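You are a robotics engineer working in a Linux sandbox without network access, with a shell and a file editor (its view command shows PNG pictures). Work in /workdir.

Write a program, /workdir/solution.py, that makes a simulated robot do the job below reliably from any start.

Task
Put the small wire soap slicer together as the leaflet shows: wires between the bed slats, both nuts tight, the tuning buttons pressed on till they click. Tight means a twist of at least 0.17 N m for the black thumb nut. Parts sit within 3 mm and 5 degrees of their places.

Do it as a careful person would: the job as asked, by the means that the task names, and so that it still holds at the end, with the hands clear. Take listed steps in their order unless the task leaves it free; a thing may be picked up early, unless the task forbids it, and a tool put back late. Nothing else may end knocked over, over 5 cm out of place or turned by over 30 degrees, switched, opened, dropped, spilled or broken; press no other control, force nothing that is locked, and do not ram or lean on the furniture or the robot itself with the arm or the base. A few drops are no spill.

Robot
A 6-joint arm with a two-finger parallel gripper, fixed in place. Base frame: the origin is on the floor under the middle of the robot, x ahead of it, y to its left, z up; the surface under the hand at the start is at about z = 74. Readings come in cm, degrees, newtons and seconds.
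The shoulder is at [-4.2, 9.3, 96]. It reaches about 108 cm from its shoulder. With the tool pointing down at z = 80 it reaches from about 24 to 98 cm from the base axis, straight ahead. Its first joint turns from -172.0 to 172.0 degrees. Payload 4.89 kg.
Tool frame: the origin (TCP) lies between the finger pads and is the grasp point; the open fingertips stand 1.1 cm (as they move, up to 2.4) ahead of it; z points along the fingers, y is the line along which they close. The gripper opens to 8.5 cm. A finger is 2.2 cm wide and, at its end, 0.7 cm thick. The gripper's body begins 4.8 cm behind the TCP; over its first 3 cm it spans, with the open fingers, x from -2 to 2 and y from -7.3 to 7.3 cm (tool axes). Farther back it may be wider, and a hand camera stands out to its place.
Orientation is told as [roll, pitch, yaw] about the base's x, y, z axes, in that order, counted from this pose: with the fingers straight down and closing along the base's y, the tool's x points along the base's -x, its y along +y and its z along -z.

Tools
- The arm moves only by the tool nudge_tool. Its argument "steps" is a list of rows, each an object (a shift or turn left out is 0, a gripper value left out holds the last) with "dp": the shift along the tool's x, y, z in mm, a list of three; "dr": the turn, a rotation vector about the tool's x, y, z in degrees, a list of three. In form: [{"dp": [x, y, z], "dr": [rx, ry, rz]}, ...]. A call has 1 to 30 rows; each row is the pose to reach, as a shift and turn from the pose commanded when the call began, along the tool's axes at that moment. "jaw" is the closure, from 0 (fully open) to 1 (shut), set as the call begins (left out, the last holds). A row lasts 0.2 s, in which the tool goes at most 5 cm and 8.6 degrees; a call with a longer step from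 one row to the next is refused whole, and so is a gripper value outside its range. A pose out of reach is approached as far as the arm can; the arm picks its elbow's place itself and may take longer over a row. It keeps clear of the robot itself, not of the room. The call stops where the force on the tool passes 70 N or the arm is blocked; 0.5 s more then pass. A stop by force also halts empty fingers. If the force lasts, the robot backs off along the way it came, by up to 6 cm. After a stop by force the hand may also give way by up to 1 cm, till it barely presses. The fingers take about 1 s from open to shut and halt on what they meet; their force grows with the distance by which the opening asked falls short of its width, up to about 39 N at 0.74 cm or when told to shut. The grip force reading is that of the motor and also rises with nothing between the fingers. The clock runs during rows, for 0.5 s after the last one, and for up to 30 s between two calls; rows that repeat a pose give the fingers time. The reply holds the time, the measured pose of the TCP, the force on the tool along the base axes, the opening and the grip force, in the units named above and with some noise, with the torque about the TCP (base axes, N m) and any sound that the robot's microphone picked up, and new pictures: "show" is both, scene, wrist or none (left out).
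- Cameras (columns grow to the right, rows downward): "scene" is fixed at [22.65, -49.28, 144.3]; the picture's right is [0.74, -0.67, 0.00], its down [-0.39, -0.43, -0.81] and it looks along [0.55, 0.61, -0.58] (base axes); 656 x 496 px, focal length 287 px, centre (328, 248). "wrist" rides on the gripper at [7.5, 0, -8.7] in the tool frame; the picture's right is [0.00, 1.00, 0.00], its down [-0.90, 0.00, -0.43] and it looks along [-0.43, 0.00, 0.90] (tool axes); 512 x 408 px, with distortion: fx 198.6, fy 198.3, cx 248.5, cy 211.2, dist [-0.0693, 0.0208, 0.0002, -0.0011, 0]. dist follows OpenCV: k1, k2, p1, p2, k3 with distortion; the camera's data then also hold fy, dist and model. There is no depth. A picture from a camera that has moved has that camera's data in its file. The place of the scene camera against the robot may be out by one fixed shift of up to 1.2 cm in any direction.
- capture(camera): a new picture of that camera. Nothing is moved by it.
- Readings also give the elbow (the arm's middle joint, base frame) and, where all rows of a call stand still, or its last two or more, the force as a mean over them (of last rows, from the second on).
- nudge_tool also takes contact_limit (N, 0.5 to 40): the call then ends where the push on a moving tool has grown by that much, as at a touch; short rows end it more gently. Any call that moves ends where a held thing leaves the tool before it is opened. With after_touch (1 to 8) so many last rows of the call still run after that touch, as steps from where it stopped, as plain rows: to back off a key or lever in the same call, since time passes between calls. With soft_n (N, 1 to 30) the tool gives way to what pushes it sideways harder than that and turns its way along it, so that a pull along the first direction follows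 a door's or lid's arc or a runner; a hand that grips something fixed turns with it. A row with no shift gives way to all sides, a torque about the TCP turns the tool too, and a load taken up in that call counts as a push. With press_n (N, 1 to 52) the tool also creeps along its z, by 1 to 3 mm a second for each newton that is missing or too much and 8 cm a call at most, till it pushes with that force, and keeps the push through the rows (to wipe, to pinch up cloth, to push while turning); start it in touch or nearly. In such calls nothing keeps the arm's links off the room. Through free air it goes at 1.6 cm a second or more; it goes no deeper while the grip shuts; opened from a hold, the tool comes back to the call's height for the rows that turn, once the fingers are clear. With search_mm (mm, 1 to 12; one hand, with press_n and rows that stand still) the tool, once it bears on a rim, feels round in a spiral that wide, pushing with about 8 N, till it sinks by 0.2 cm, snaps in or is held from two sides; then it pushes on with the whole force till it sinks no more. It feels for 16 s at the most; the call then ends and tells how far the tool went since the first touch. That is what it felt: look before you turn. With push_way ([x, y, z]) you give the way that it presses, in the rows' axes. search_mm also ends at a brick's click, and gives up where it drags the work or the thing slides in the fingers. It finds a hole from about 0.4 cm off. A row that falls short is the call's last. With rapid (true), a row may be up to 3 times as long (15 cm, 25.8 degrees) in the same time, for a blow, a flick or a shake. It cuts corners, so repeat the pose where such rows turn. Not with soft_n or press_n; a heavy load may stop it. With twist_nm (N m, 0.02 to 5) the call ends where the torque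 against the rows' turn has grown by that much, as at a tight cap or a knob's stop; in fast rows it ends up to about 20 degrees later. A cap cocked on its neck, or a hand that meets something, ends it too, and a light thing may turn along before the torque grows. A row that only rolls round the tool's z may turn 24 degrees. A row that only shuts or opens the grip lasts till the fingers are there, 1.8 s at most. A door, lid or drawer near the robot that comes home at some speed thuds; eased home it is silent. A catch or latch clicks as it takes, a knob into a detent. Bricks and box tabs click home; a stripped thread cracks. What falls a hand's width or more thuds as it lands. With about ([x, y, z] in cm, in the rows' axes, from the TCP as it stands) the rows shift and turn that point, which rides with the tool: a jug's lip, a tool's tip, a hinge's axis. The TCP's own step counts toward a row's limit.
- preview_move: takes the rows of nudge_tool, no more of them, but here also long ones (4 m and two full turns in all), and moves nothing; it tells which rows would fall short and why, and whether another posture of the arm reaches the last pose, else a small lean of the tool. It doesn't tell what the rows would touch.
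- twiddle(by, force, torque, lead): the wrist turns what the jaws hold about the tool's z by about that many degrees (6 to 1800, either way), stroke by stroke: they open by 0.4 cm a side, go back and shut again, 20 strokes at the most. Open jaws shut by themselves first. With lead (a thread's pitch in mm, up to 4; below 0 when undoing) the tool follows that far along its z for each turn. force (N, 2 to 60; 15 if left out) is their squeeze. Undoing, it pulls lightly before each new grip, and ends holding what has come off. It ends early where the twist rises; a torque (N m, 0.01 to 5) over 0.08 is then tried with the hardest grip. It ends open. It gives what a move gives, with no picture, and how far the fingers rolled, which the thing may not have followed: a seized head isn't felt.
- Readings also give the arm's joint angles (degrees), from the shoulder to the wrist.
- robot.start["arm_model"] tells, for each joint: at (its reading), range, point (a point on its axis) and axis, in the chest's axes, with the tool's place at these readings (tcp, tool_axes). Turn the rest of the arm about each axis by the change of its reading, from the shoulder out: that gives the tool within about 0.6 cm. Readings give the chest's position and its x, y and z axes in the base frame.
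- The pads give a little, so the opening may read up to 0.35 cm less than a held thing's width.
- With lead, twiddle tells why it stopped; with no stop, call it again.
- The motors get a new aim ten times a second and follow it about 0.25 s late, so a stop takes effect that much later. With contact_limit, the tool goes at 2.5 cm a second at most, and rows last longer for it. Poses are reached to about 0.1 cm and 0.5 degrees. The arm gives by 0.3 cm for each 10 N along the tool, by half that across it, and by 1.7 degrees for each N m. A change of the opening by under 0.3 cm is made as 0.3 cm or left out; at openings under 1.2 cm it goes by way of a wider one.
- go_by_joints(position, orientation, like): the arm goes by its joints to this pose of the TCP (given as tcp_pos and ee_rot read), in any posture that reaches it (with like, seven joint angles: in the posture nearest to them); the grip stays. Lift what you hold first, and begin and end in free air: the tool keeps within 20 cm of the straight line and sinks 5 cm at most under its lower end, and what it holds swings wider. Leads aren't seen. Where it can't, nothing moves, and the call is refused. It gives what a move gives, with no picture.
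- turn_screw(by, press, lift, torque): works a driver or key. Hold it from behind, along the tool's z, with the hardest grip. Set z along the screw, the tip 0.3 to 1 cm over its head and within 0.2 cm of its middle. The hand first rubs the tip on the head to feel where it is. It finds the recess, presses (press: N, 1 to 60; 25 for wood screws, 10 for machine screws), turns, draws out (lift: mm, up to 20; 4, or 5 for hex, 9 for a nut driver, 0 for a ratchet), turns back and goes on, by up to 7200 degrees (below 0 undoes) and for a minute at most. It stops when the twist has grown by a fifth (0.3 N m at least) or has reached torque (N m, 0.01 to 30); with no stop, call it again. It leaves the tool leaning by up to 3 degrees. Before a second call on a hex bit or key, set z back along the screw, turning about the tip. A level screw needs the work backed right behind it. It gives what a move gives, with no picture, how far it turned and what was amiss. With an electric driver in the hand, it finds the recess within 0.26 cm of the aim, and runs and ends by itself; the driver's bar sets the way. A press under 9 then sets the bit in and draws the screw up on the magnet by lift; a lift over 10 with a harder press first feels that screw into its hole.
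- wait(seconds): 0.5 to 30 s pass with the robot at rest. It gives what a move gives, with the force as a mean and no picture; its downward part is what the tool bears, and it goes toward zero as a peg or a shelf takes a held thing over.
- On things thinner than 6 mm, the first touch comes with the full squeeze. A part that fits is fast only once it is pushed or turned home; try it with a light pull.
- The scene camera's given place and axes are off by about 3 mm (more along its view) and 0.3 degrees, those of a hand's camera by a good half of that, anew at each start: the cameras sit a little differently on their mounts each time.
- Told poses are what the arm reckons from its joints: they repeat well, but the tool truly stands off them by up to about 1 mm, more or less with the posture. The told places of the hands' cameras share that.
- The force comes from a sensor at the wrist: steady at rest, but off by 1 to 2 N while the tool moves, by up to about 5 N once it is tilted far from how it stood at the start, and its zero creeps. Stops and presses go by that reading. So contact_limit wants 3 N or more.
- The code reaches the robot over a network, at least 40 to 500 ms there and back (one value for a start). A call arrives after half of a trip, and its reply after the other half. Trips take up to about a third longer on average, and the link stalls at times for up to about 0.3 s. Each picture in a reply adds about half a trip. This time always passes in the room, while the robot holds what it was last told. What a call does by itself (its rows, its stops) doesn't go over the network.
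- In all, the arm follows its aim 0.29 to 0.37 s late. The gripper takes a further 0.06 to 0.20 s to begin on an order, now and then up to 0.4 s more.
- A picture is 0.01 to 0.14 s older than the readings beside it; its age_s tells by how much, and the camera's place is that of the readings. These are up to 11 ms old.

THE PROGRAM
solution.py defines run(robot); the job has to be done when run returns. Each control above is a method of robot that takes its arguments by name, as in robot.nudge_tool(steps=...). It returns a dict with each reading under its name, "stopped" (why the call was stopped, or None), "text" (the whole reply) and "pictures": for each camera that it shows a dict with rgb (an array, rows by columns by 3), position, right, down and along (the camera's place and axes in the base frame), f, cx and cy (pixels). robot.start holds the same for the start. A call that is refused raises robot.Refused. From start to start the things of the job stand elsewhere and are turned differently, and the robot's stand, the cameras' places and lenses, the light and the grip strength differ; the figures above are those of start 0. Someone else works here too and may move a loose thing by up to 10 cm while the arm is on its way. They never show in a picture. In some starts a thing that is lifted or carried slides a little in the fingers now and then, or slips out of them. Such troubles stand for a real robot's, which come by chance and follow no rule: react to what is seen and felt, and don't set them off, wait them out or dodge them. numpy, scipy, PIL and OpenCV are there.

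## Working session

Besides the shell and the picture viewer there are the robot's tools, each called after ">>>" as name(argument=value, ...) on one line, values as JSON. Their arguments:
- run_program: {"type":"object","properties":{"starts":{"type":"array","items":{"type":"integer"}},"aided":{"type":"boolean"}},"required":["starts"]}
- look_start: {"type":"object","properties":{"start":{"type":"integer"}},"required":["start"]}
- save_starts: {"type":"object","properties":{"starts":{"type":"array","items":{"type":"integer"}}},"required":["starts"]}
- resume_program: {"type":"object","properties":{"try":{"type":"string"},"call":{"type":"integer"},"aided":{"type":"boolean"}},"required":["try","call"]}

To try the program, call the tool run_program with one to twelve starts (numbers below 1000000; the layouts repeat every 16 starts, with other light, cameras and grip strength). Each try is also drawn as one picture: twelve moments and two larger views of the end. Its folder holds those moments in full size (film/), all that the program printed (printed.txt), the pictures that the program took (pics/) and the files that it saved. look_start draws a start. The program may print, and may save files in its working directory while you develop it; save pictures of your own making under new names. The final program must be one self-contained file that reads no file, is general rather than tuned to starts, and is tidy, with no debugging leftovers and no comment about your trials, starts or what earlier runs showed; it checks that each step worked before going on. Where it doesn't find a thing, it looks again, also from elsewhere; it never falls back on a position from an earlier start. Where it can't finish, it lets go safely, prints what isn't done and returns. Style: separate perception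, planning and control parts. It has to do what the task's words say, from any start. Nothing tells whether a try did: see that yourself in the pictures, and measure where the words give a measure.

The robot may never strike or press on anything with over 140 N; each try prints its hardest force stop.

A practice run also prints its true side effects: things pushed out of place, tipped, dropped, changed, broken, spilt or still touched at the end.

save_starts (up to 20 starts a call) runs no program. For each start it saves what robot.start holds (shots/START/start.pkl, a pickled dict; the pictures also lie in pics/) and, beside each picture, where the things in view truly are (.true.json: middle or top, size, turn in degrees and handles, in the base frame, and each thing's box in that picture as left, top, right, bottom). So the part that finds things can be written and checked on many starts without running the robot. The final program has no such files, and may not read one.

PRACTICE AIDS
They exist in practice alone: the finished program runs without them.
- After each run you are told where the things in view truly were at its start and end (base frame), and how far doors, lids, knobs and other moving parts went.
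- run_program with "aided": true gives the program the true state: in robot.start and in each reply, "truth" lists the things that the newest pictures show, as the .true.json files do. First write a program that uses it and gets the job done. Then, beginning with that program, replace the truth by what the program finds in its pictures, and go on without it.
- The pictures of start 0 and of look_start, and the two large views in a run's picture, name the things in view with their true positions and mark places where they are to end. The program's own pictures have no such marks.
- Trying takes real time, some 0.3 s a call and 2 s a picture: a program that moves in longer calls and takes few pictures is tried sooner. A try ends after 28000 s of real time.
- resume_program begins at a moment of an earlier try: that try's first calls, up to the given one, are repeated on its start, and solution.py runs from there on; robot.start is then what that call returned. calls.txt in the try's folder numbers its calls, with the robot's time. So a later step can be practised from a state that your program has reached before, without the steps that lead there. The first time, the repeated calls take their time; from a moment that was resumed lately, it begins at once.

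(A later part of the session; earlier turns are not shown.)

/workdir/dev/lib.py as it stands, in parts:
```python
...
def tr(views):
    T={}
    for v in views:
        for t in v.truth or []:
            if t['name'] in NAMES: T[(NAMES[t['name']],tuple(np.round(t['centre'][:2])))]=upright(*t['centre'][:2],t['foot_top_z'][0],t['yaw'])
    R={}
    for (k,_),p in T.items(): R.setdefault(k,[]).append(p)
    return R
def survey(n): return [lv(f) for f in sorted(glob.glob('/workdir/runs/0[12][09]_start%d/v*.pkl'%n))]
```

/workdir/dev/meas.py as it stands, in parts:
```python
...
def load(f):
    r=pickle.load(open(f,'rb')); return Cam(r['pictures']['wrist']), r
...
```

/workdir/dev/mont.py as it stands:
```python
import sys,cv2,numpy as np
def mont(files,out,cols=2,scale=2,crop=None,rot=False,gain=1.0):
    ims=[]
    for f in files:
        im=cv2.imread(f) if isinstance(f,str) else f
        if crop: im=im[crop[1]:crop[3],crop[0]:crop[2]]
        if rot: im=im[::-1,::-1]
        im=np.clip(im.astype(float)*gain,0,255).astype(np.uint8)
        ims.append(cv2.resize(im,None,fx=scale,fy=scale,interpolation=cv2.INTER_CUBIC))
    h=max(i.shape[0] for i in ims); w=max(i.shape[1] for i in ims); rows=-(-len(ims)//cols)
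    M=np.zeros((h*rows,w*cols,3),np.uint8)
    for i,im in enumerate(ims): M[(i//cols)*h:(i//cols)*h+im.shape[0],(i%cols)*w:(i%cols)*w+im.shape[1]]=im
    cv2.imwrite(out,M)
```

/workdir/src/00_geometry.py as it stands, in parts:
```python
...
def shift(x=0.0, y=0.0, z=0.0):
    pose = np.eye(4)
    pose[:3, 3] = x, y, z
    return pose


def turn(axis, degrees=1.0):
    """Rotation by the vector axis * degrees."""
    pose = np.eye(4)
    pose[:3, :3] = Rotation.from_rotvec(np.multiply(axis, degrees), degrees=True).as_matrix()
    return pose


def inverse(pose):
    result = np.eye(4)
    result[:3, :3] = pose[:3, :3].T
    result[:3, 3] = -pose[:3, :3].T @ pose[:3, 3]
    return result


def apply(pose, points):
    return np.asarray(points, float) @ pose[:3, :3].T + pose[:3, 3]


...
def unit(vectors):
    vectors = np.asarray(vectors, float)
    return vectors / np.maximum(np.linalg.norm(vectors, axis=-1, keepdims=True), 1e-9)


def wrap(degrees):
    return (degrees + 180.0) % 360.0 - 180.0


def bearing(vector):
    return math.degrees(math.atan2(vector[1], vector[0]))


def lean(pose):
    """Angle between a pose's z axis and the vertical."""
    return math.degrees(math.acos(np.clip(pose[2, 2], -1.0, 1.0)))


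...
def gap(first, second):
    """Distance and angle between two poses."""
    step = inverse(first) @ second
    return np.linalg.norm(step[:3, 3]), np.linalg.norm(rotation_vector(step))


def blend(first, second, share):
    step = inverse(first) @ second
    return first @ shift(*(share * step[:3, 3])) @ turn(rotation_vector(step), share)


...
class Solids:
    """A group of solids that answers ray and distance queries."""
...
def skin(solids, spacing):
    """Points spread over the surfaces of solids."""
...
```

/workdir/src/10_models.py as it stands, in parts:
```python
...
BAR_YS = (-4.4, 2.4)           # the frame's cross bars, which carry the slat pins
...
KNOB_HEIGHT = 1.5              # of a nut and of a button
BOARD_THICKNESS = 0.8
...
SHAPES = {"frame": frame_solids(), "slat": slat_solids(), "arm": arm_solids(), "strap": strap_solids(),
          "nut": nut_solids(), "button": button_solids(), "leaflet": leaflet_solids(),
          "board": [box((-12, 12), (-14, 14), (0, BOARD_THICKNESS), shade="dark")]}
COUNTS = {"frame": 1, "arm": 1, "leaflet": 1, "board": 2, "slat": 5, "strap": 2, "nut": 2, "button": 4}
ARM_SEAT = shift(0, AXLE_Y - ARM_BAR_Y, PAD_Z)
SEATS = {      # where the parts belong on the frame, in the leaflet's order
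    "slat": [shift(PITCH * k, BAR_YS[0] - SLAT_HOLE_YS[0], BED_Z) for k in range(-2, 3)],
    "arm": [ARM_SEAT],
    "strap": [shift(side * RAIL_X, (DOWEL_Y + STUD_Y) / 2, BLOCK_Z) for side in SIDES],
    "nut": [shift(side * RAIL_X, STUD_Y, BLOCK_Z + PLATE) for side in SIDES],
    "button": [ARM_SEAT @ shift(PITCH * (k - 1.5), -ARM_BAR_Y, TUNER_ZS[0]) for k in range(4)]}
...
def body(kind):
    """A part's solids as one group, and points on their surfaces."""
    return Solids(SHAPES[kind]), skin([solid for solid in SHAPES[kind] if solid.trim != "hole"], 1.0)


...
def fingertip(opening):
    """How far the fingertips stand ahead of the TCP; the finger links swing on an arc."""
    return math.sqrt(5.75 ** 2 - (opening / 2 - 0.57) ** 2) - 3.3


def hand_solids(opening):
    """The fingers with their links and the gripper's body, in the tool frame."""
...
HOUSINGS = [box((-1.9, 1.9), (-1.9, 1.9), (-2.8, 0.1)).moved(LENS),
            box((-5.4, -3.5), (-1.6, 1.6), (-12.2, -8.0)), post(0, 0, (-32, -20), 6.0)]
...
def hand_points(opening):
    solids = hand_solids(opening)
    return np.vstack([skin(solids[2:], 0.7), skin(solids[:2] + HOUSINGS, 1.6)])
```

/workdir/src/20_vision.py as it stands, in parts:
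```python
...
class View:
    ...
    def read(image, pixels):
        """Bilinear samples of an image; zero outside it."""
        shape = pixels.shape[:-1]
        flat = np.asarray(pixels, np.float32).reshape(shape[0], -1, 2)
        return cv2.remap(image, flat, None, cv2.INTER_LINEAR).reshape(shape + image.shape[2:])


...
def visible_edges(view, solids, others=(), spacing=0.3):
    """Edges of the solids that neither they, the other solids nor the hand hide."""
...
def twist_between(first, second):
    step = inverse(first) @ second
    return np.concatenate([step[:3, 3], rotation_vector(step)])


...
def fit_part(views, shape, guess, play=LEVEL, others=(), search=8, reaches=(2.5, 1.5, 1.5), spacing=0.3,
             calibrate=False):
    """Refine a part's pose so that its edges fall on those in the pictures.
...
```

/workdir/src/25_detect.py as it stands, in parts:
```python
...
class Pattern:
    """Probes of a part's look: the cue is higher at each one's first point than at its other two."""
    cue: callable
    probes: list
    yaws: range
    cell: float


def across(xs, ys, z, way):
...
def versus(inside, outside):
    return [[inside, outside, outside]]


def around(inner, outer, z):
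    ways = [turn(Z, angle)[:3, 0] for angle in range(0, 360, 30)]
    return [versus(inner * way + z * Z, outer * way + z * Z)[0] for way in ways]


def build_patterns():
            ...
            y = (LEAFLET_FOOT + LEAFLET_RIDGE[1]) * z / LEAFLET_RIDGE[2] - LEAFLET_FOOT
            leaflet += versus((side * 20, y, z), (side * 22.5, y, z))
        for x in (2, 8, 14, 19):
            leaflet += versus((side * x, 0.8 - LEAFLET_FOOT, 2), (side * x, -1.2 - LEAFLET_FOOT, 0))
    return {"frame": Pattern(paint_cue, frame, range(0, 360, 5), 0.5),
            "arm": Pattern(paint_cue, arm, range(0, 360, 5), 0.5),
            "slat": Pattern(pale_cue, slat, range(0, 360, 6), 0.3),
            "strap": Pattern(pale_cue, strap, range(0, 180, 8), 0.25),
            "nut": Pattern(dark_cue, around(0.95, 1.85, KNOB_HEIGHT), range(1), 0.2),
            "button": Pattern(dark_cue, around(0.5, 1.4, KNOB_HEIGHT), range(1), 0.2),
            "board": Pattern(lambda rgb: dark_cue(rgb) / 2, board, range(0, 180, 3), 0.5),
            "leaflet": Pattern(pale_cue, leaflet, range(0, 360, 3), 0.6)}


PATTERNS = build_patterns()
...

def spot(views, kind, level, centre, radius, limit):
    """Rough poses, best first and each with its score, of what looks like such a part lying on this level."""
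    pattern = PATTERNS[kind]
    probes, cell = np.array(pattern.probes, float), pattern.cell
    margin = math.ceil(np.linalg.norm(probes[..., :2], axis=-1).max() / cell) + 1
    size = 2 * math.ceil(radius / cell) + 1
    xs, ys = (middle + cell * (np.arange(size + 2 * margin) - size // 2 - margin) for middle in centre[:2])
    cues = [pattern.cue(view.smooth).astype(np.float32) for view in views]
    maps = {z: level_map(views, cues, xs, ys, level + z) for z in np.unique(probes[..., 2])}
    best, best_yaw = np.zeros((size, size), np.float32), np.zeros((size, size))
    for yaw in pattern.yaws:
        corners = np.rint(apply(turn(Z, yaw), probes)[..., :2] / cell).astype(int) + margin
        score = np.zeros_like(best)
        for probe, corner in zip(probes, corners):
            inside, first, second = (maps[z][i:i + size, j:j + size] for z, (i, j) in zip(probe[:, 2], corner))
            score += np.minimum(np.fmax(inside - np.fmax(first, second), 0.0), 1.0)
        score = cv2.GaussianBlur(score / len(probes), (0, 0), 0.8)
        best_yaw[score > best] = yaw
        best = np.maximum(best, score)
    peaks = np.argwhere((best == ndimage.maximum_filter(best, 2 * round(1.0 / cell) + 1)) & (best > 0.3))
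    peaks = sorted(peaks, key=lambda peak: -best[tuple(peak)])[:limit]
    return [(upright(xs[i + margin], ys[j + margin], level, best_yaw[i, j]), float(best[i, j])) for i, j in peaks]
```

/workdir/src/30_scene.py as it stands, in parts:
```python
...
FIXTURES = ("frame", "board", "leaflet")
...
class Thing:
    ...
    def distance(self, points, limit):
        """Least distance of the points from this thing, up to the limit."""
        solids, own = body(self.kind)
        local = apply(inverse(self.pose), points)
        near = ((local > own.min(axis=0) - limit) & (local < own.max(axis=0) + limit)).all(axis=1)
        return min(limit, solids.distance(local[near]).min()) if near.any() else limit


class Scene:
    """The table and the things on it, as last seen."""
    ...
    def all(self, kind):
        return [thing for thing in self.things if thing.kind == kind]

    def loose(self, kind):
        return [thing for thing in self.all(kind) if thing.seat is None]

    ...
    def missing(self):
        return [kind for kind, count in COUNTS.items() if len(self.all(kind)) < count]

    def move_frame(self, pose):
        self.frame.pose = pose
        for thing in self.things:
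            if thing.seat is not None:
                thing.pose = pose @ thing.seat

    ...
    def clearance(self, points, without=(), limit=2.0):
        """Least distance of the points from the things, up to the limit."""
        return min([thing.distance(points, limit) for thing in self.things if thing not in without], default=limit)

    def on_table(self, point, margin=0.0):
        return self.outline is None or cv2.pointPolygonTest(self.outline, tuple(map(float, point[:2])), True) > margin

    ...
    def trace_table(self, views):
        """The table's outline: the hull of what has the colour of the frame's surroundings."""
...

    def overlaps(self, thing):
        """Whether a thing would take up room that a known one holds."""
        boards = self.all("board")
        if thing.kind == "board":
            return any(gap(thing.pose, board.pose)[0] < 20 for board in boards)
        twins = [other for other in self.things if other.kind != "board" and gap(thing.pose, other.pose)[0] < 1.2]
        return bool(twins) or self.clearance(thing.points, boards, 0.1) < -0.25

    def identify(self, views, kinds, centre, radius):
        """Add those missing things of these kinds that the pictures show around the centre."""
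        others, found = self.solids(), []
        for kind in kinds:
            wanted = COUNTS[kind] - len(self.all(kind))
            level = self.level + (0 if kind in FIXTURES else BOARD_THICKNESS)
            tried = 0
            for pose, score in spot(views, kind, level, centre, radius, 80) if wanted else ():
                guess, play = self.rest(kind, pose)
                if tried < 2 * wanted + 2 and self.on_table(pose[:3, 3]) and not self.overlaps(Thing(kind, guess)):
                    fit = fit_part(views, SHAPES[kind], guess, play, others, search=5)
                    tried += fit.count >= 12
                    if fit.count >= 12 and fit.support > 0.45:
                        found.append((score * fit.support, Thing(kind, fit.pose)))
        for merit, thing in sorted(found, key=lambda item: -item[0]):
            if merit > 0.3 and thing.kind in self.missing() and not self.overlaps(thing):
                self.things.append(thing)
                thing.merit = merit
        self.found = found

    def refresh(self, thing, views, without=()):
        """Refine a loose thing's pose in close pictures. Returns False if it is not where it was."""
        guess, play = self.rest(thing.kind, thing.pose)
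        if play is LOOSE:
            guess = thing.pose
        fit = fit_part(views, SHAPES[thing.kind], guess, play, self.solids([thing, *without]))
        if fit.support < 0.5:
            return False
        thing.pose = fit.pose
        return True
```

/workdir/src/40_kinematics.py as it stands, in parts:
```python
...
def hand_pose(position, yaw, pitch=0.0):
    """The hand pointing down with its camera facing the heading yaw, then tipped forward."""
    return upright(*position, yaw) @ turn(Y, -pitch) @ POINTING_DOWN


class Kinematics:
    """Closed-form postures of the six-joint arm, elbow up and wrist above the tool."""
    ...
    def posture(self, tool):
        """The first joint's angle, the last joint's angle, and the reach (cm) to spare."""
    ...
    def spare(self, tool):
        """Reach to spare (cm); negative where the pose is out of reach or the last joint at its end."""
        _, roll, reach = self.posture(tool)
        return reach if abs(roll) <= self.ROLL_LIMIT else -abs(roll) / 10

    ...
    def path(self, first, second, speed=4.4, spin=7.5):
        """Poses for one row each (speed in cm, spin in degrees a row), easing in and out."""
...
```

View /workdir/pics/a.png

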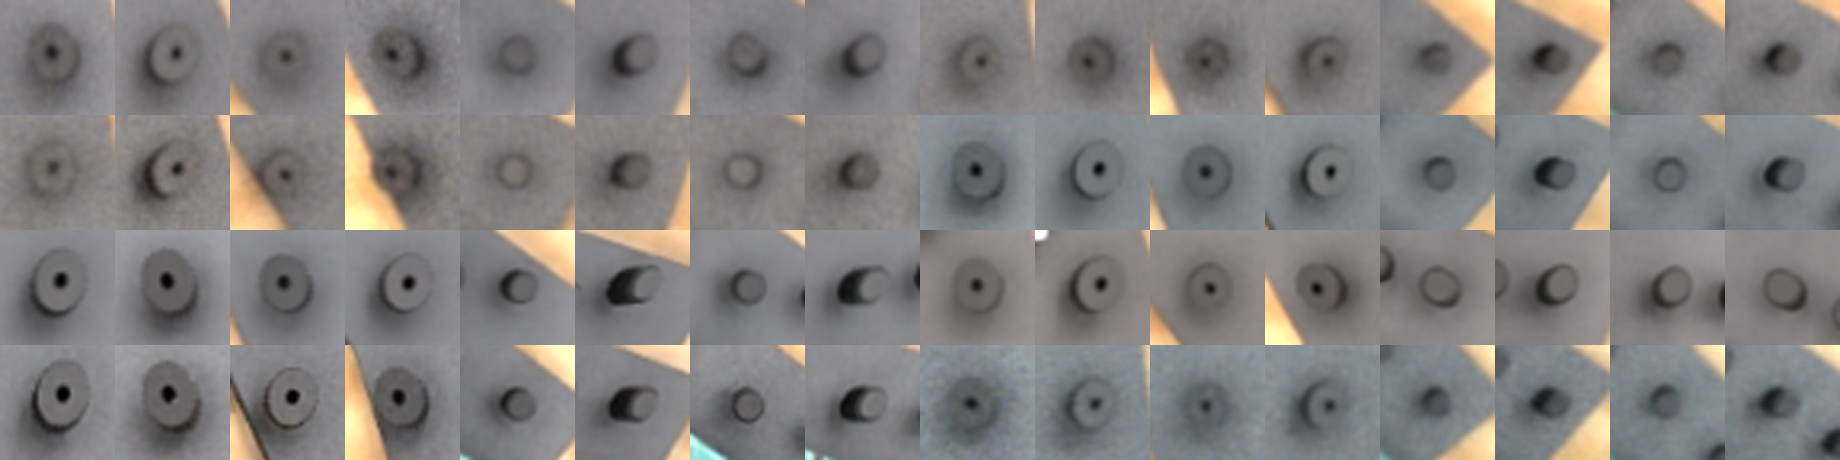

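```bash
cd /workdir; python - <<'EOF'
s=open('src/25_detect.py').read()
s=s.replace('''    ways = [turn(Z, angle)[:3, 0] for angle in range(0, 360, 30)]
    return [versus(inner * way + z * Z, outer * way + z * Z)[0] for way in ways]
''','''    """Probes over a round thing."""
    ways = [turn(Z, angle)[:3, 0] for angle in range(0, 360, 45)]
    return [[radius * way + z * Z for radius in (inner, outer, -outer)] for way in ways]
''')
s=s.replace("around(0.95, 1.85, KNOB_HEIGHT)","around(1.0, 2.3, 0.6) + around(0.1, 0.7, KNOB_HEIGHT)")
s=s.replace("around(0.5, 1.4, KNOB_HEIGHT)","around(0.6, 1.7, 0.5)")
s=s.replace("(best > 0.3)","(best > 0.25)")
open('src/25_detect.py','w').write(s)
s=open('src/10_models.py').read()
s=s.replace('''    """A part's solids as one group, and points on their surfaces."""
    return Solids(SHAPES[kind]), skin([solid for solid in SHAPES[kind] if solid.trim != "hole"], 1.0)
''','''    """A part's solids as one group, and points in and on them."""
    solids = [solid for solid in SHAPES[kind] if solid.trim != "hole"]
    return Solids(solids), np.vstack([skin(solids, 1.0), [solid.pose[:3, 3] for solid in solids]])
''')
open('src/10_models.py','w').write(s)
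s=open('src/30_scene.py').read()
a=s.index("    def overlaps"); b=s.index("    def refresh")
s=s[:a]+'''    def overlaps(self, thing):
        """Whether a thing would take up room that a known one holds."""
        boards = self.all("board")
        if thing.kind == "board":
            return any(gap(thing.pose, board.pose)[0] < 20 for board in boards)
        return self.clearance(thing.points, boards, 0.1) < -0.3

    def identify(self, views, kinds, centre, radius):
        """Add those missing things of these kinds that the pictures show around the centre."""
        others, found = self.solids(), []
        for kind in set(kinds) & set(self.missing()):
            level = self.level + (0 if kind in FIXTURES else BOARD_THICKNESS)
            tries = 2 * (COUNTS[kind] - len(self.all(kind))) + (1 if kind in FIXTURES else 4)
            for pose, score in spot(views, kind, level, centre, radius):
                guess, play = self.rest(kind, pose)
                if tries and self.on_table(pose[:3, 3]) and not self.overlaps(Thing(kind, guess)):
                    if any(len(visible_edges(view, Thing(kind, guess).solids, others).points) > 8 for view in views):
                        tries -= 1
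                        fit = fit_part(views, SHAPES[kind], guess, play, others, search=5)
                        if fit.support > PATTERNS[kind].support:
                            found.append((fit.support + 0.5 * score, Thing(kind, fit.pose)))
                            found[-1][1].merit = (fit.support, score)
        for _, thing in sorted(found, key=lambda item: -item[0]):
            if thing.kind in self.missing() and not self.overlaps(thing):
                self.things.append(thing)
        self.found = found

'''+s[b:]
open('src/30_scene.py','w').write(s)
s=open('src/25_detect.py').read()
s=s.replace("centre, radius, limit):","centre, radius):").replace("-best[tuple(peak)])[:limit]","-best[tuple(peak)])")
s=s.replace("    cell: float\n","    cell: float\n    support: float = 0.45        # the least that a true one gets when its model is fitted\n")
open('src/25_detect.py','w').write(s)
EOF
cat > dev/tdetect.py <<'EOF'
exec(open('/workdir/dev/lib.py').read())
for n in map(int,sys.argv[1:]):
    V=survey(n); T=tr(V); t0=time.time(); S=Scene()
    S.identify(V,['frame'],(52,50),58); S.trace_table(V)
    f=fit_part(V,SHAPES['frame'],T['frame'][0],(5,5,.05,.05,.05,30),calibrate=True,reaches=(4,2.5,1.5,1.5))
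    S.things=[]; S.identify(V,['frame','leaflet','board'],(52,50),58);S.identify(V,['arm','slat'],(52,50),58); S.identify(V,['strap','nut','button'],(52,50),58)
    out='%d'%n
    for k in COUNTS:
        out+=' |'+k[:3]; L=[]
        for t in S.all(k):
            d=[(np.linalg.norm((t.pose-p)[:2,3]),abs(wrap(bearing(p[:3,0])-bearing(t.pose[:3,0])))) for p in T.get(k,[])]
            d=min(d) if d else (0,0)
            L.append(' %d/%d%s'%(t.merit[0]*100,t.merit[1]*100,'x' if d[0]>1 else 'f' if k in('frame','arm','slat') and d[1]>5 else ''))
        out+=''.join(l for i,l in enumerate(L) if i==len(L)-1 or l[-1] in 'xf')
    rest=['%s%d/%d'%(t.kind[:3],t.merit[0]*100,t.merit[1]*100) for m,t in sorted(S.found,key=lambda i:-i[0]) if t not in S.things and not S.overlaps(t)][:3]
    print(out,S.missing(),rest,'%.0fs'%(time.time()-t0),flush=True)
EOF
export OMP_NUM_THREADS=1 OPENBLAS_NUM_THREADS=1; python dev/tdetect.py 16 17 18 19 20 21 22 23 > /tmp/o1 & python dev/tdetect.py 24 25 26 27 28 29 30 31 > /tmp/o2; wait; cat /tmp/o1 /tmp/o2
```

```text
16 |fra 85/69 |arm 82/53 |lea 87/96 |boa 89/83 |sla 79/97 |str 85/91 |nut 72/78 |but 95/88 [] [] 13s
17 |fra 88/69 |arm 89/48 |lea 91/97 |boa 87/78 |sla 85/98 |str 94/91 |nut 84/89 |but 99/94 [] ['but61/99', 'str51/63'] 13s
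18 |fra 83/70 |arm 88/42 |lea 88/97 |boa 73/73 |sla 79/97 |str 87/90 |nut 77/83 |but 96/92 [] ['but50/77'] 11s
19 |fra 83/62 |arm 84/36 |lea 90/98 |boa 79/78 |sla 77/98 |str 100/71x 83/94 |nut 77/81 |but 97/95 [] ['str85/83', 'but62/86', 'str54/81'] 12s
20 |fra 92/74 |arm 89/55 |lea 87/96 |boa 88/76 |sla 85/97 |str 91/95 |nut 78/79 |but 88/92 [] ['but66/94', 'but62/84', 'str58/79'] 13s
21 |fra 85/73 |arm 85/49 |lea 88/97 |boa 84/77 |sla 77/98 |str 50/85x |nut 68/84 |but 93/81 [] ['but59/97', 'but52/81', 'but45/82'] 11s
22 |fra 91/81 |arm 88/54 |lea 90/95 |boa 84/82 |sla 83/97 |str 89/88 |nut 72/84 |but 97/83 [] ['but65/98', 'str68/66', 'str47/64'] 12s
23 |fra 91/71 |arm 87/28 |lea 85/98 |boa 79/66 |sla 83/97 |str 87/94 |nut 81/82 |but 100/91 [] ['but85/98', 'nut47/55'] 11s
24 |fra 88/71 |arm 92/43 |lea 88/98 |boa 82/69 |sla 79/97 |str 86/91 |nut 83/86 |but 98/96 [] ['but73/76', 'str56/84', 'but46/76'] 14s
25 |fra 90/57 |arm 84/51 |lea 89/98 |boa 89/85 |sla 84/97 |str 46/72 |nut 77/84 |but 92/93 [] ['but70/99', 'but53/87'] 13s
26 |fra 90/71 |arm 87/45 |lea 87/98 |boa 91/73 |sla 83/98 |str 85/93 |nut 81/82 |but 100/88 [] ['but50/92'] 12s
27 |fra 90/72 |arm 84/63 |lea 89/97 |boa 84/76 |sla 87/97 |str 80/92 |nut 78/81 |but 93/83 [] [] 11s
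28 |fra 90/61 |arm 92/31 |lea 84/97 |boa 91/77 |sla 82/97 |str 87/90 |nut 85/89 |but 98/96 [] ['str67/74', 'but50/78'] 11s
29 |fra 94/73 |arm 85/59 |lea 83/96 |boa 94/74 |sla 86/98 |str 94/68x |nut 77/91 |but 100/83 [] ['but65/98', 'but55/87', 'but54/88'] 12s
30 |fra 87/58 |arm 92/28 |lea 82/98 |boa 82/81 |sla 77/95 |str 87/89 |nut 82/89 |but 97/94 [] ['but65/77'] 13s
31 |fra 86/67 |arm 82/30 |lea 84/98 |boa 84/74 |sla 78/99 |str 81/85 |nut 76/84 |but 93/96 [] ['but87/89', 'str86/67', 'but57/86'] 14s
```

```bash
cd /workdir; python - <<'EOF'
s=open('src/30_scene.py').read()
s=s.replace('''                        if fit.support > PATTERNS[kind].support:
                            found.append((fit.support + 0.5 * score, Thing(kind, fit.pose)))
                            found[-1][1].merit = (fit.support, score)
''','''                        support = fit.support * fit.count / (fit.count + 8)
                        if support > 0.5:
                            found.append((support + 0.5 * score, Thing(kind, fit.pose)))
''').replace("        self.found = found\n","")
open('src/30_scene.py','w').write(s)
s=open('src/25_detect.py').read()
s=s.replace("    support: float = 0.45        # the least that a true one gets when its model is fitted\n","").replace("(best > 0.25)","(best > 0.2)")
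open('src/25_detect.py','w').write(s)
EOF
cat > src/50_planner.py <<'EOF'
@dataclass
class Handling:
    """How one kind of part is gripped and brought to its seat."""
    grips: list                # poses of the hand in the part's frame
    spins: range               # turns about its z that leave the part as it was
    width: float
    opening: float             # of the fingers on the way in and out
    hover: float               # height over the seat from which the part goes straight down


ANY_WAY = range(0, 360, 15)
HANDLING = {
    "slat": Handling([hand_pose((0, -5.2, 3.95), yaw) for yaw in (0, 180)], range(1), 0.68, 2.4, 2.0),
    "arm": Handling([hand_pose((0, 0, 12.4), yaw) for yaw in (0, 180)], range(1), 1.58, 4.0, 3.4),
    "strap": Handling([hand_pose((0, 2.0, 2.55), yaw) for yaw in (90, 270)], range(0, 360, 180), 1.58, 2.6, 2.4),
    "nut": Handling([hand_pose((0, 0, 2.7), 0)], ANY_WAY, 2.46, 3.4, 1.8),
    "button": Handling([hand_pose((0, 0, 2.75), 0)], ANY_WAY, 1.78, 2.7, 2.0)}
FRAME_GRIPS = [hand_pose((0, y, 3.0), yaw) for y in BAR_YS[::-1] for yaw in (0, 180)]
REACH_MARGIN = 0.3


class Unreachable(Exception):
    """No free way or grip exists for what was asked."""


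def raised(pose, height):
    return shift(z=height) @ pose


def backed(pose, distance):
    """The hand drawn back along its fingers."""
    return pose @ shift(z=-distance)


class Planner:
    """Chooses grips, viewpoints and free ways in the scene."""

    def __init__(self, kinematics, scene):
        self.kinematics, self.scene = kinematics, scene

    def outward(self, pose):
        return unit((pose[:3, 3] - self.kinematics.base) * (1, 1, 0))

    def reach(self, pose):
        return self.kinematics.posture(pose)[2]

    def drawn_in(self, pose):
        """The pose, moved toward the robot till it is within reach."""
        for _ in range(60):
            if self.reach(pose) > REACH_MARGIN:
                break
            pose = shift(*-0.5 * self.outward(pose)) @ pose
        return pose

    def leaned(self, pose, pivot):
        """The pose, leaned toward the robot about a point on its z till it is within reach, and the angle."""
        centre, axis = apply(pose, pivot * Z), np.cross(self.outward(pose), Z)
        for angle in range(25):
            leaning = shift(*centre) @ turn(axis, angle) @ shift(*-centre) @ pose
            if self.reach(leaning) > REACH_MARGIN:
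                break
        return leaning, angle

    def room(self, pose, opening, without=(), limit=0.45):
        """Clearance of the hand at this pose, apart from what is right under the fingertips."""
        return self.scene.clearance(apply(raised(pose, 0.35), hand_points(opening)), without, limit)

    def awkwardness(self, pose, opening, without):
        if self.kinematics.spare(pose) < 0:
            return math.inf
        return abs(self.kinematics.posture(pose)[1]) / 60 + 40 * (0.45 - self.room(pose, opening, without))

    def transfer(self, thing, seat, any_spin=True):
        """The best way to take a part to its seat: the pick pose, the grip and the seat turned to suit."""
        handling = HANDLING[thing.kind]
        options = []
        for grip in handling.grips:
            picks, places = [], []
            for spin in handling.spins:
                upright_pick = thing.pose @ turn(Z, spin) @ grip
                pick, angle = self.leaned(upright_pick, 0.75 if thing.kind == "arm" else fingertip(handling.width))
                picks.append((angle + self.awkwardness(pick, handling.opening, [thing]), spin, pick))
            for spin in handling.spins if any_spin else (0,):
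                place = self.scene.frame.pose @ seat @ turn(Z, spin) @ grip
                places.append((self.awkwardness(place, handling.opening, [thing]), spin))
            pick, place = min(picks, key=lambda option: option[0]), min(places)
            options.append((pick[0] + place[0], pick[2], pick[1], grip, seat @ turn(Z, place[1])))
        cost, *choice = min(options, key=lambda option: option[0])
        if cost > 60:
            raise Unreachable(f"no free grip on a {thing.kind}")
        return choice

    def stroke(self, seat, without):
        """The headings (on the frame) between which the hand can turn a nut clockwise."""
        handling, step, longest = HANDLING["nut"], 6, 102
        poses = {yaw: self.scene.frame.pose @ seat @ turn(Z, yaw) @ handling.grips[0] for yaw in range(0, 360, step)}
        rolls = {yaw: self.kinematics.posture(pose)[1] for yaw, pose in poses.items()}
        rooms = {yaw: self.scene.clearance(apply(pose, hand_points(handling.opening)), without, 1.0)
                 if abs(rolls[yaw]) < 155 else -1.0 for yaw, pose in poses.items()}
        options = []
        for first, span in itertools.product(poses, range(36, longest + 1, step)):
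            yaws = [yaw % 360 for yaw in range(first, first - span - 1, -step)]
            room = min(rooms[yaw] for yaw in yaws)
            if room > 0.4:
                options.append((span + 30 * room - max(abs(rolls[yaw]) for yaw in yaws) / 6, first, first - span))
        if not options:
            raise Unreachable("no room to turn a nut")
        return max(options)[1:]

    def route(self, start, goal, points, without=()):
        """The lowest way up, across and down on which these points of the tool keep clear of everything."""
        def clearance(pose):
            return self.scene.clearance(apply(pose, points), without, 1.5)

        ends = clearance(start), clearance(goal)
        lowest, best = max(start[2, 3], goal[2, 3]), (-math.inf, None)
        for height in np.arange(lowest, max(lowest, self.scene.level + 36) + 1, 2.0):
            way = [start, *(self.drawn_in(raised(pose, height - pose[2, 3])) for pose in (start, goal)), goal]
            worst = math.inf
            for leg, needed in ((1, 1.4), (0, min(ends[0] - 0.15, 0.3)), (2, min(ends[1] - 0.15, 0.3))):
                for pose in self.kinematics.path(way[leg], way[leg + 1], 2.0 if leg == 1 else 1.0, 10.0):
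                    if leg == 1:
                        travelled = gap(pose, start), gap(pose, goal)
                        needed = min(1.4, *(end - 0.15 + 0.2 * d + 0.02 * a for end, (d, a) in zip(ends, travelled)))
                    worst = min(worst, clearance(pose) - needed)
                    if worst < best[0]:
                        break
            if worst >= 0:
                return way[1:]
            best = max(best, (worst, way[1:]), key=lambda option: option[0])
        if best[0] < -0.6:
            raise Unreachable("no free way")
        return best[1]

    def lookout(self, point, height, swing=0.0):
        """A pose from which the wrist camera sees a point, with the hand swung about the vertical."""
        pose = hand_pose((*point[:2], self.scene.level + height), 0)
        return self.drawn_in(pose @ turn(Z, self.kinematics.posture(pose)[1] * -1 - swing))

    def least_reach(self, frame_pose):
        """The reach to spare at the worst of the seats, with the frame at this pose."""
        return min(self.reach(raised(frame_pose @ seat @ HANDLING[kind].grips[0], HANDLING[kind].hover))
                   for kind, seats in SEATS.items() for seat in seats if kind != "strap")

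    def nearer_frame_pose(self):
        """The least move of the frame that brings all its seats within easy reach."""
        frame = self.scene.frame
        inward, centre = -self.outward(frame.pose), frame.position
        moves = itertools.product(np.arange(0, 12.1, 0.75), np.arange(-4, 4.1, 1.0), range(-25, 26, 5))
        for depth, side, angle in sorted(moves, key=lambda m: max(math.hypot(*m[:2]) / 4.5, 1) + math.hypot(*m[:2]) / 9
                                         + abs(m[2]) / 60):
            pose = shift(*depth * inward + side * np.cross(Z, inward)) @ frame.pose @ turn(Z, angle)
            if self.least_reach(pose) > 1.0:
                steps = [Thing("frame", blend(frame.pose, pose, share)).points for share in (1.0, 0.75, 0.5, 0.25)]
                if (all(self.scene.clearance(points, [frame], 1.0) > (0.3 if k else 0.9) for k, points in enumerate(steps))
                        and all(self.scene.on_table(point, 1.0) for point in steps[0][::20])):
                    return pose
        raise Unreachable("no room to draw the frame nearer")


EOF
cat > /tmp/a.py <<'EOF'
exec(open('/workdir/dev/lib.py').read())
st=pickle.load(open('shots/0/start.pkl','rb')); K=Kinematics(st)
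for n in range(16,32):
    V=survey(n); T=tr(V); S=Scene(); t0=time.time()
    for k in T:
        for p in T[k]: S.things.append(Thing(k,p))
    if 'leaflet' not in T: S.identify(V,['leaflet'],(52,50),58)
    for t in S.all('strap'): t.pose=S.rest('strap',t.pose)[0]
    P=Planner(K,S); out='%d %s reach %.1f'%(n,S.missing(),P.least_reach(S.frame.pose))
    if P.least_reach(S.frame.pose)<REACH_MARGIN:
        try:
            q=P.nearer_frame_pose(); out+=' move %s'%twist_between(S.frame.pose,q)[[0,1,5]].round(1); S.move_frame(q)
        except Unreachable as e: out+=' '+str(e)
    cur=P.lookout(S.frame.position,15); out+=' roll %.0f'%K.posture(cur)[1]
    for k,seats in SEATS.items():
        out+='\n   '+k
        for seat in seats:
            if not S.loose(k): continue
            th=S.loose(k)[0]; H=HANDLING[k]
            try:
                if k=='nut': a,b=P.stroke(seat,[th]); out+=' <%d %d>'%(a,b); seat=seat@turn(Z,a)
                pick,spin,grip,seat=P.transfer(th,seat,k!='nut'); place=S.frame.pose@seat@grip
                out+=' [r%.0f l%.0f c%.2f>r%.0f c%.2f'%(K.posture(pick)[1],180-lean(pick),P.room(pick,H.opening,[th]),K.posture(place)[1],P.room(place,H.opening,[th]))
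                w=P.route(cur,P.drawn_in(backed(pick,4.5)),hand_points(H.opening)); out+=' h%.0f'%(w[0][2,3]-74)
                w=P.route(backed(pick,1.5),raised(place,H.hover),np.vstack([hand_points(round(H.width,1)),apply(inverse(grip),body(k)[1])]),[th]); out+=',%.0f]'%(w[0][2,3]-74)
                cur=P.drawn_in(raised(place,4))
            except Unreachable as e: out+=' !!'+str(e)
            th.seat=seat; th.pose=S.frame.pose@seat
    print(out.replace(' c0.45','').replace(' l0','') if n in(16,30) or '!!' in out else out.split('\n')[0]+' '+str([x for x in out.replace('\n',' ').split('[') if (' l0' not in x or x.count('c0.45')<2) and x[0]=='r']),'%.0fs'%(time.time()-t0),flush=True)
EOF
python /tmp/a.py
```

```text
16 [] reach 16.8 roll -0
   slat [r-120>r50 h15,10] [r-123>r52 h10,12] [r53>r-126 h10,12] [r51>r-124 h10,12] [r48>r-122 h10,12]
   arm [r-83>r51 h18,20]
   strap [r27>r-53 h19,19] [r46>r-38 h11,19]
   nut <294 252> [r-5>r-77 h11,11] <288 246> [r-2>r-56 h12,11]
   button [r1>r37 h14,18] [r-4>r24 h20,20] [r6>r26 h20,20] [r0>r28 h20,20] 8s
17 [] reach 0.2 move [ 1.  -0.7  0. ] roll -0 ['r-107 l0 c0.45>r-2 c0.05 h19,19] '] 12s
18 [] reach 3.4 roll -0 ['r30 l0 c0.45>r-1 c0.05 h19,19] ', 'r28 l0 c0.45>r-14 c0.05 h21,19]    nut <114 72> '] 11s
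19 [] reach 0.7 roll -0
   slat [r-72>r-15 h15,10] [r70>r-14 h10,12] [r67>r-13 h10,12] [r64>r-13 h10,12] [r61>r-13 h10,12]
   arm [r113>r-10 h18,20]
   strap [r-58>r88 h19,19] [r-15 l12>r88 h19 !!no free way
   nut <294 252> [r-5>r64 h21,19] <108 66> [r-2>r-109 h20,19]
   button [r2>r-2 h12,20] [r-1>r-1 h20,20] [r-4>r-0 h20,20] [r7>r0 h20,20] 13s
20 [] reach 9.5 roll 0 ['r-43 l5 c0.45>r17 c0.45 h18,20]    strap ', 'r-73 l8 c0.45>r-83 c0.45 h19,19] '] 6s
21 [] reach 8.2 roll -0 ['r-2 l6 c0.45>r-7 c0.05 h19,19] '] 10s
22 [] reach 11.5 roll -0 ['r-4 l11 c0.45>r-9 c0.05 h19,19] '] 11s
23 [] reach 16.6 roll 0 [] 7s
24 [] reach 3.6 roll 0 ['r-73 l3 c0.45>r-85 c0.45 h18,20]    strap ', 'r73 l0 c0.45>r11 c0.05 h19,19] ', 'r133 l0 c0.45>r-3 c0.05 h15,9]    nut <114 72> '] 10s
25 [] reach 14.9 roll 0 ['r-20 l10 c0.45>r-69 c0.45 h11,19]    nut <294 252> '] 6s
26 [] reach 7.6 roll 0 ['r-69 l7 c0.45>r-50 c0.45 h19,19] '] 8s
27 [] reach 14.1 roll 0 ['r45 l0 c0.45>r-4 c0.05 h19,19] ', 'r-7 l8 c0.45>r160 c0.45 h21,19]    nut <114 72> '] 11s
28 [] reach 0.9 roll 0 ['r-58 l11 c0.45>r-106 c0.45 h11,19]    nut <114 72> '] 9s
29 [] reach 12.5 roll -0 ['r-65 l0 c0.45>r3 c0.05 h19,19] ', 'r48 l0 c0.45>r-12 c0.05 h21,19]    nut <114 72> '] 11s
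30 [] reach -6.4 move [-3.7 -0.8 25. ] roll -0
   slat [r76>r-28 h15,10] [r73>r-27 h10,12] [r70>r-26 h10,12] [r67>r-25 h10,12] [r64>r-24 h10,12]
   arm [r93 l14>r-23 h18,20]
   strap [r34>r73 h19,19] [r-71>r77 h19 !!no free way
   nut <294 252> [r-2>r49 h21,19] <288 246> [r2>r59 h20,19]
   button [r-5>r1 h12,20] [r6>r2 h20,20] [r-4>r3 h20,20] [r-3>r-11 h20,20] 15s
31 [] reach 6.2 roll -0 ['r83 l0 c0.45>r5 c0.05 h19,19] ', 'r73 l8 c0.45>r-9 c0.05 h21,19]    nut <114 72> '] 11s
```

```bash
cd /workdir; cat > /tmp/a.py <<'EOF'
exec(open('/workdir/dev/lib.py').read())
A=Thing('arm',ARM_SEAT)
def rep(pose,op):
    ss=hand_solids(op)+HOUSINGS
    d=[A.distance(apply(pose,skin([s],.4)),3) for s in ss]; i=np.argsort(d)[:2]
    return ' '.join('%d:%.2f'%(j,d[j]) for j in i)
print('strap',rep(SEATS['strap'][1]@HANDLING['strap'].grips[0],2.6),rep(SEATS['strap'][1]@HANDLING['strap'].grips[1],2.6))
for yaw in range(0,360,12): print(yaw,rep(SEATS['nut'][1]@turn(Z,yaw)@HANDLING['nut'].grips[0],3.2),end=' | ')
EOF
python /tmp/a.py; sed -n 1,40p dev/e7.py
```

```text
strap 18:-0.06 16:0.41 8:0.41 4:0.49
0 5:-0.02 7:-0.02 | 12 8:0.30 4:0.39 | 24 8:0.81 4:0.87 | 36 8:1.24 4:1.34 | 48 8:1.66 2:1.70 | 60 18:1.19 2:1.94 | 72 18:0.91 16:1.79 | 84 18:0.91 16:1.35 | 96 16:0.98 12:1.01 | 108 16:0.49 12:0.50 | 120 16:0.22 12:0.25 | 132 13:-0.36 15:-0.25 | 144 14:-0.57 15:-0.56 | 156 13:-0.60 15:-0.51 | 168 15:-0.59 13:-0.51 | 180 13:-0.02 15:-0.02 | 192 16:0.30 12:0.39 | 204 16:0.81 12:0.87 | 216 16:1.24 12:1.34 | 228 16:1.66 10:1.70 | 240 10:1.94 16:2.17 | 252 8:1.79 4:1.94 | 264 8:1.35 4:1.46 | 276 8:0.98 4:1.01 | 288 8:0.49 4:0.50 | 300 8:0.22 4:0.25 | 312 5:-0.36 7:-0.25 | 324 6:-0.57 7:-0.56 | 336 5:-0.60 7:-0.51 | 348 7:-0.59 5:-0.51 | def run(robot):
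    h=Hand(robot); K=h.kinematics
    F=upright(55.685,44.097,74.0,-46.2)
    z=h.pose[2,3]-74
    P=lambda a,z:F@shift(RAIL_X,STUD_Y,z)@hand_pose((0,0,0),90+a)
    h.jump(P(20,z)); h.rest(2,opening=0); out=[]
    for a in range(2,100,2):
        h.follow([P(20-a,z-a/3600)]); snd=[l for l in h.reading['text'].split('\n') if 'sound' in l or 'hear' in l or 'crack' in l]
        out.append('%d:%.2f%s'%(a,h.reading['wrist_torque'][2],snd or ''))
    print(' '.join(out)); h.look(); print([t for t in h.reading['truth'] if 'thumb' in t['name']][0]); print(h.reading['text'])
```

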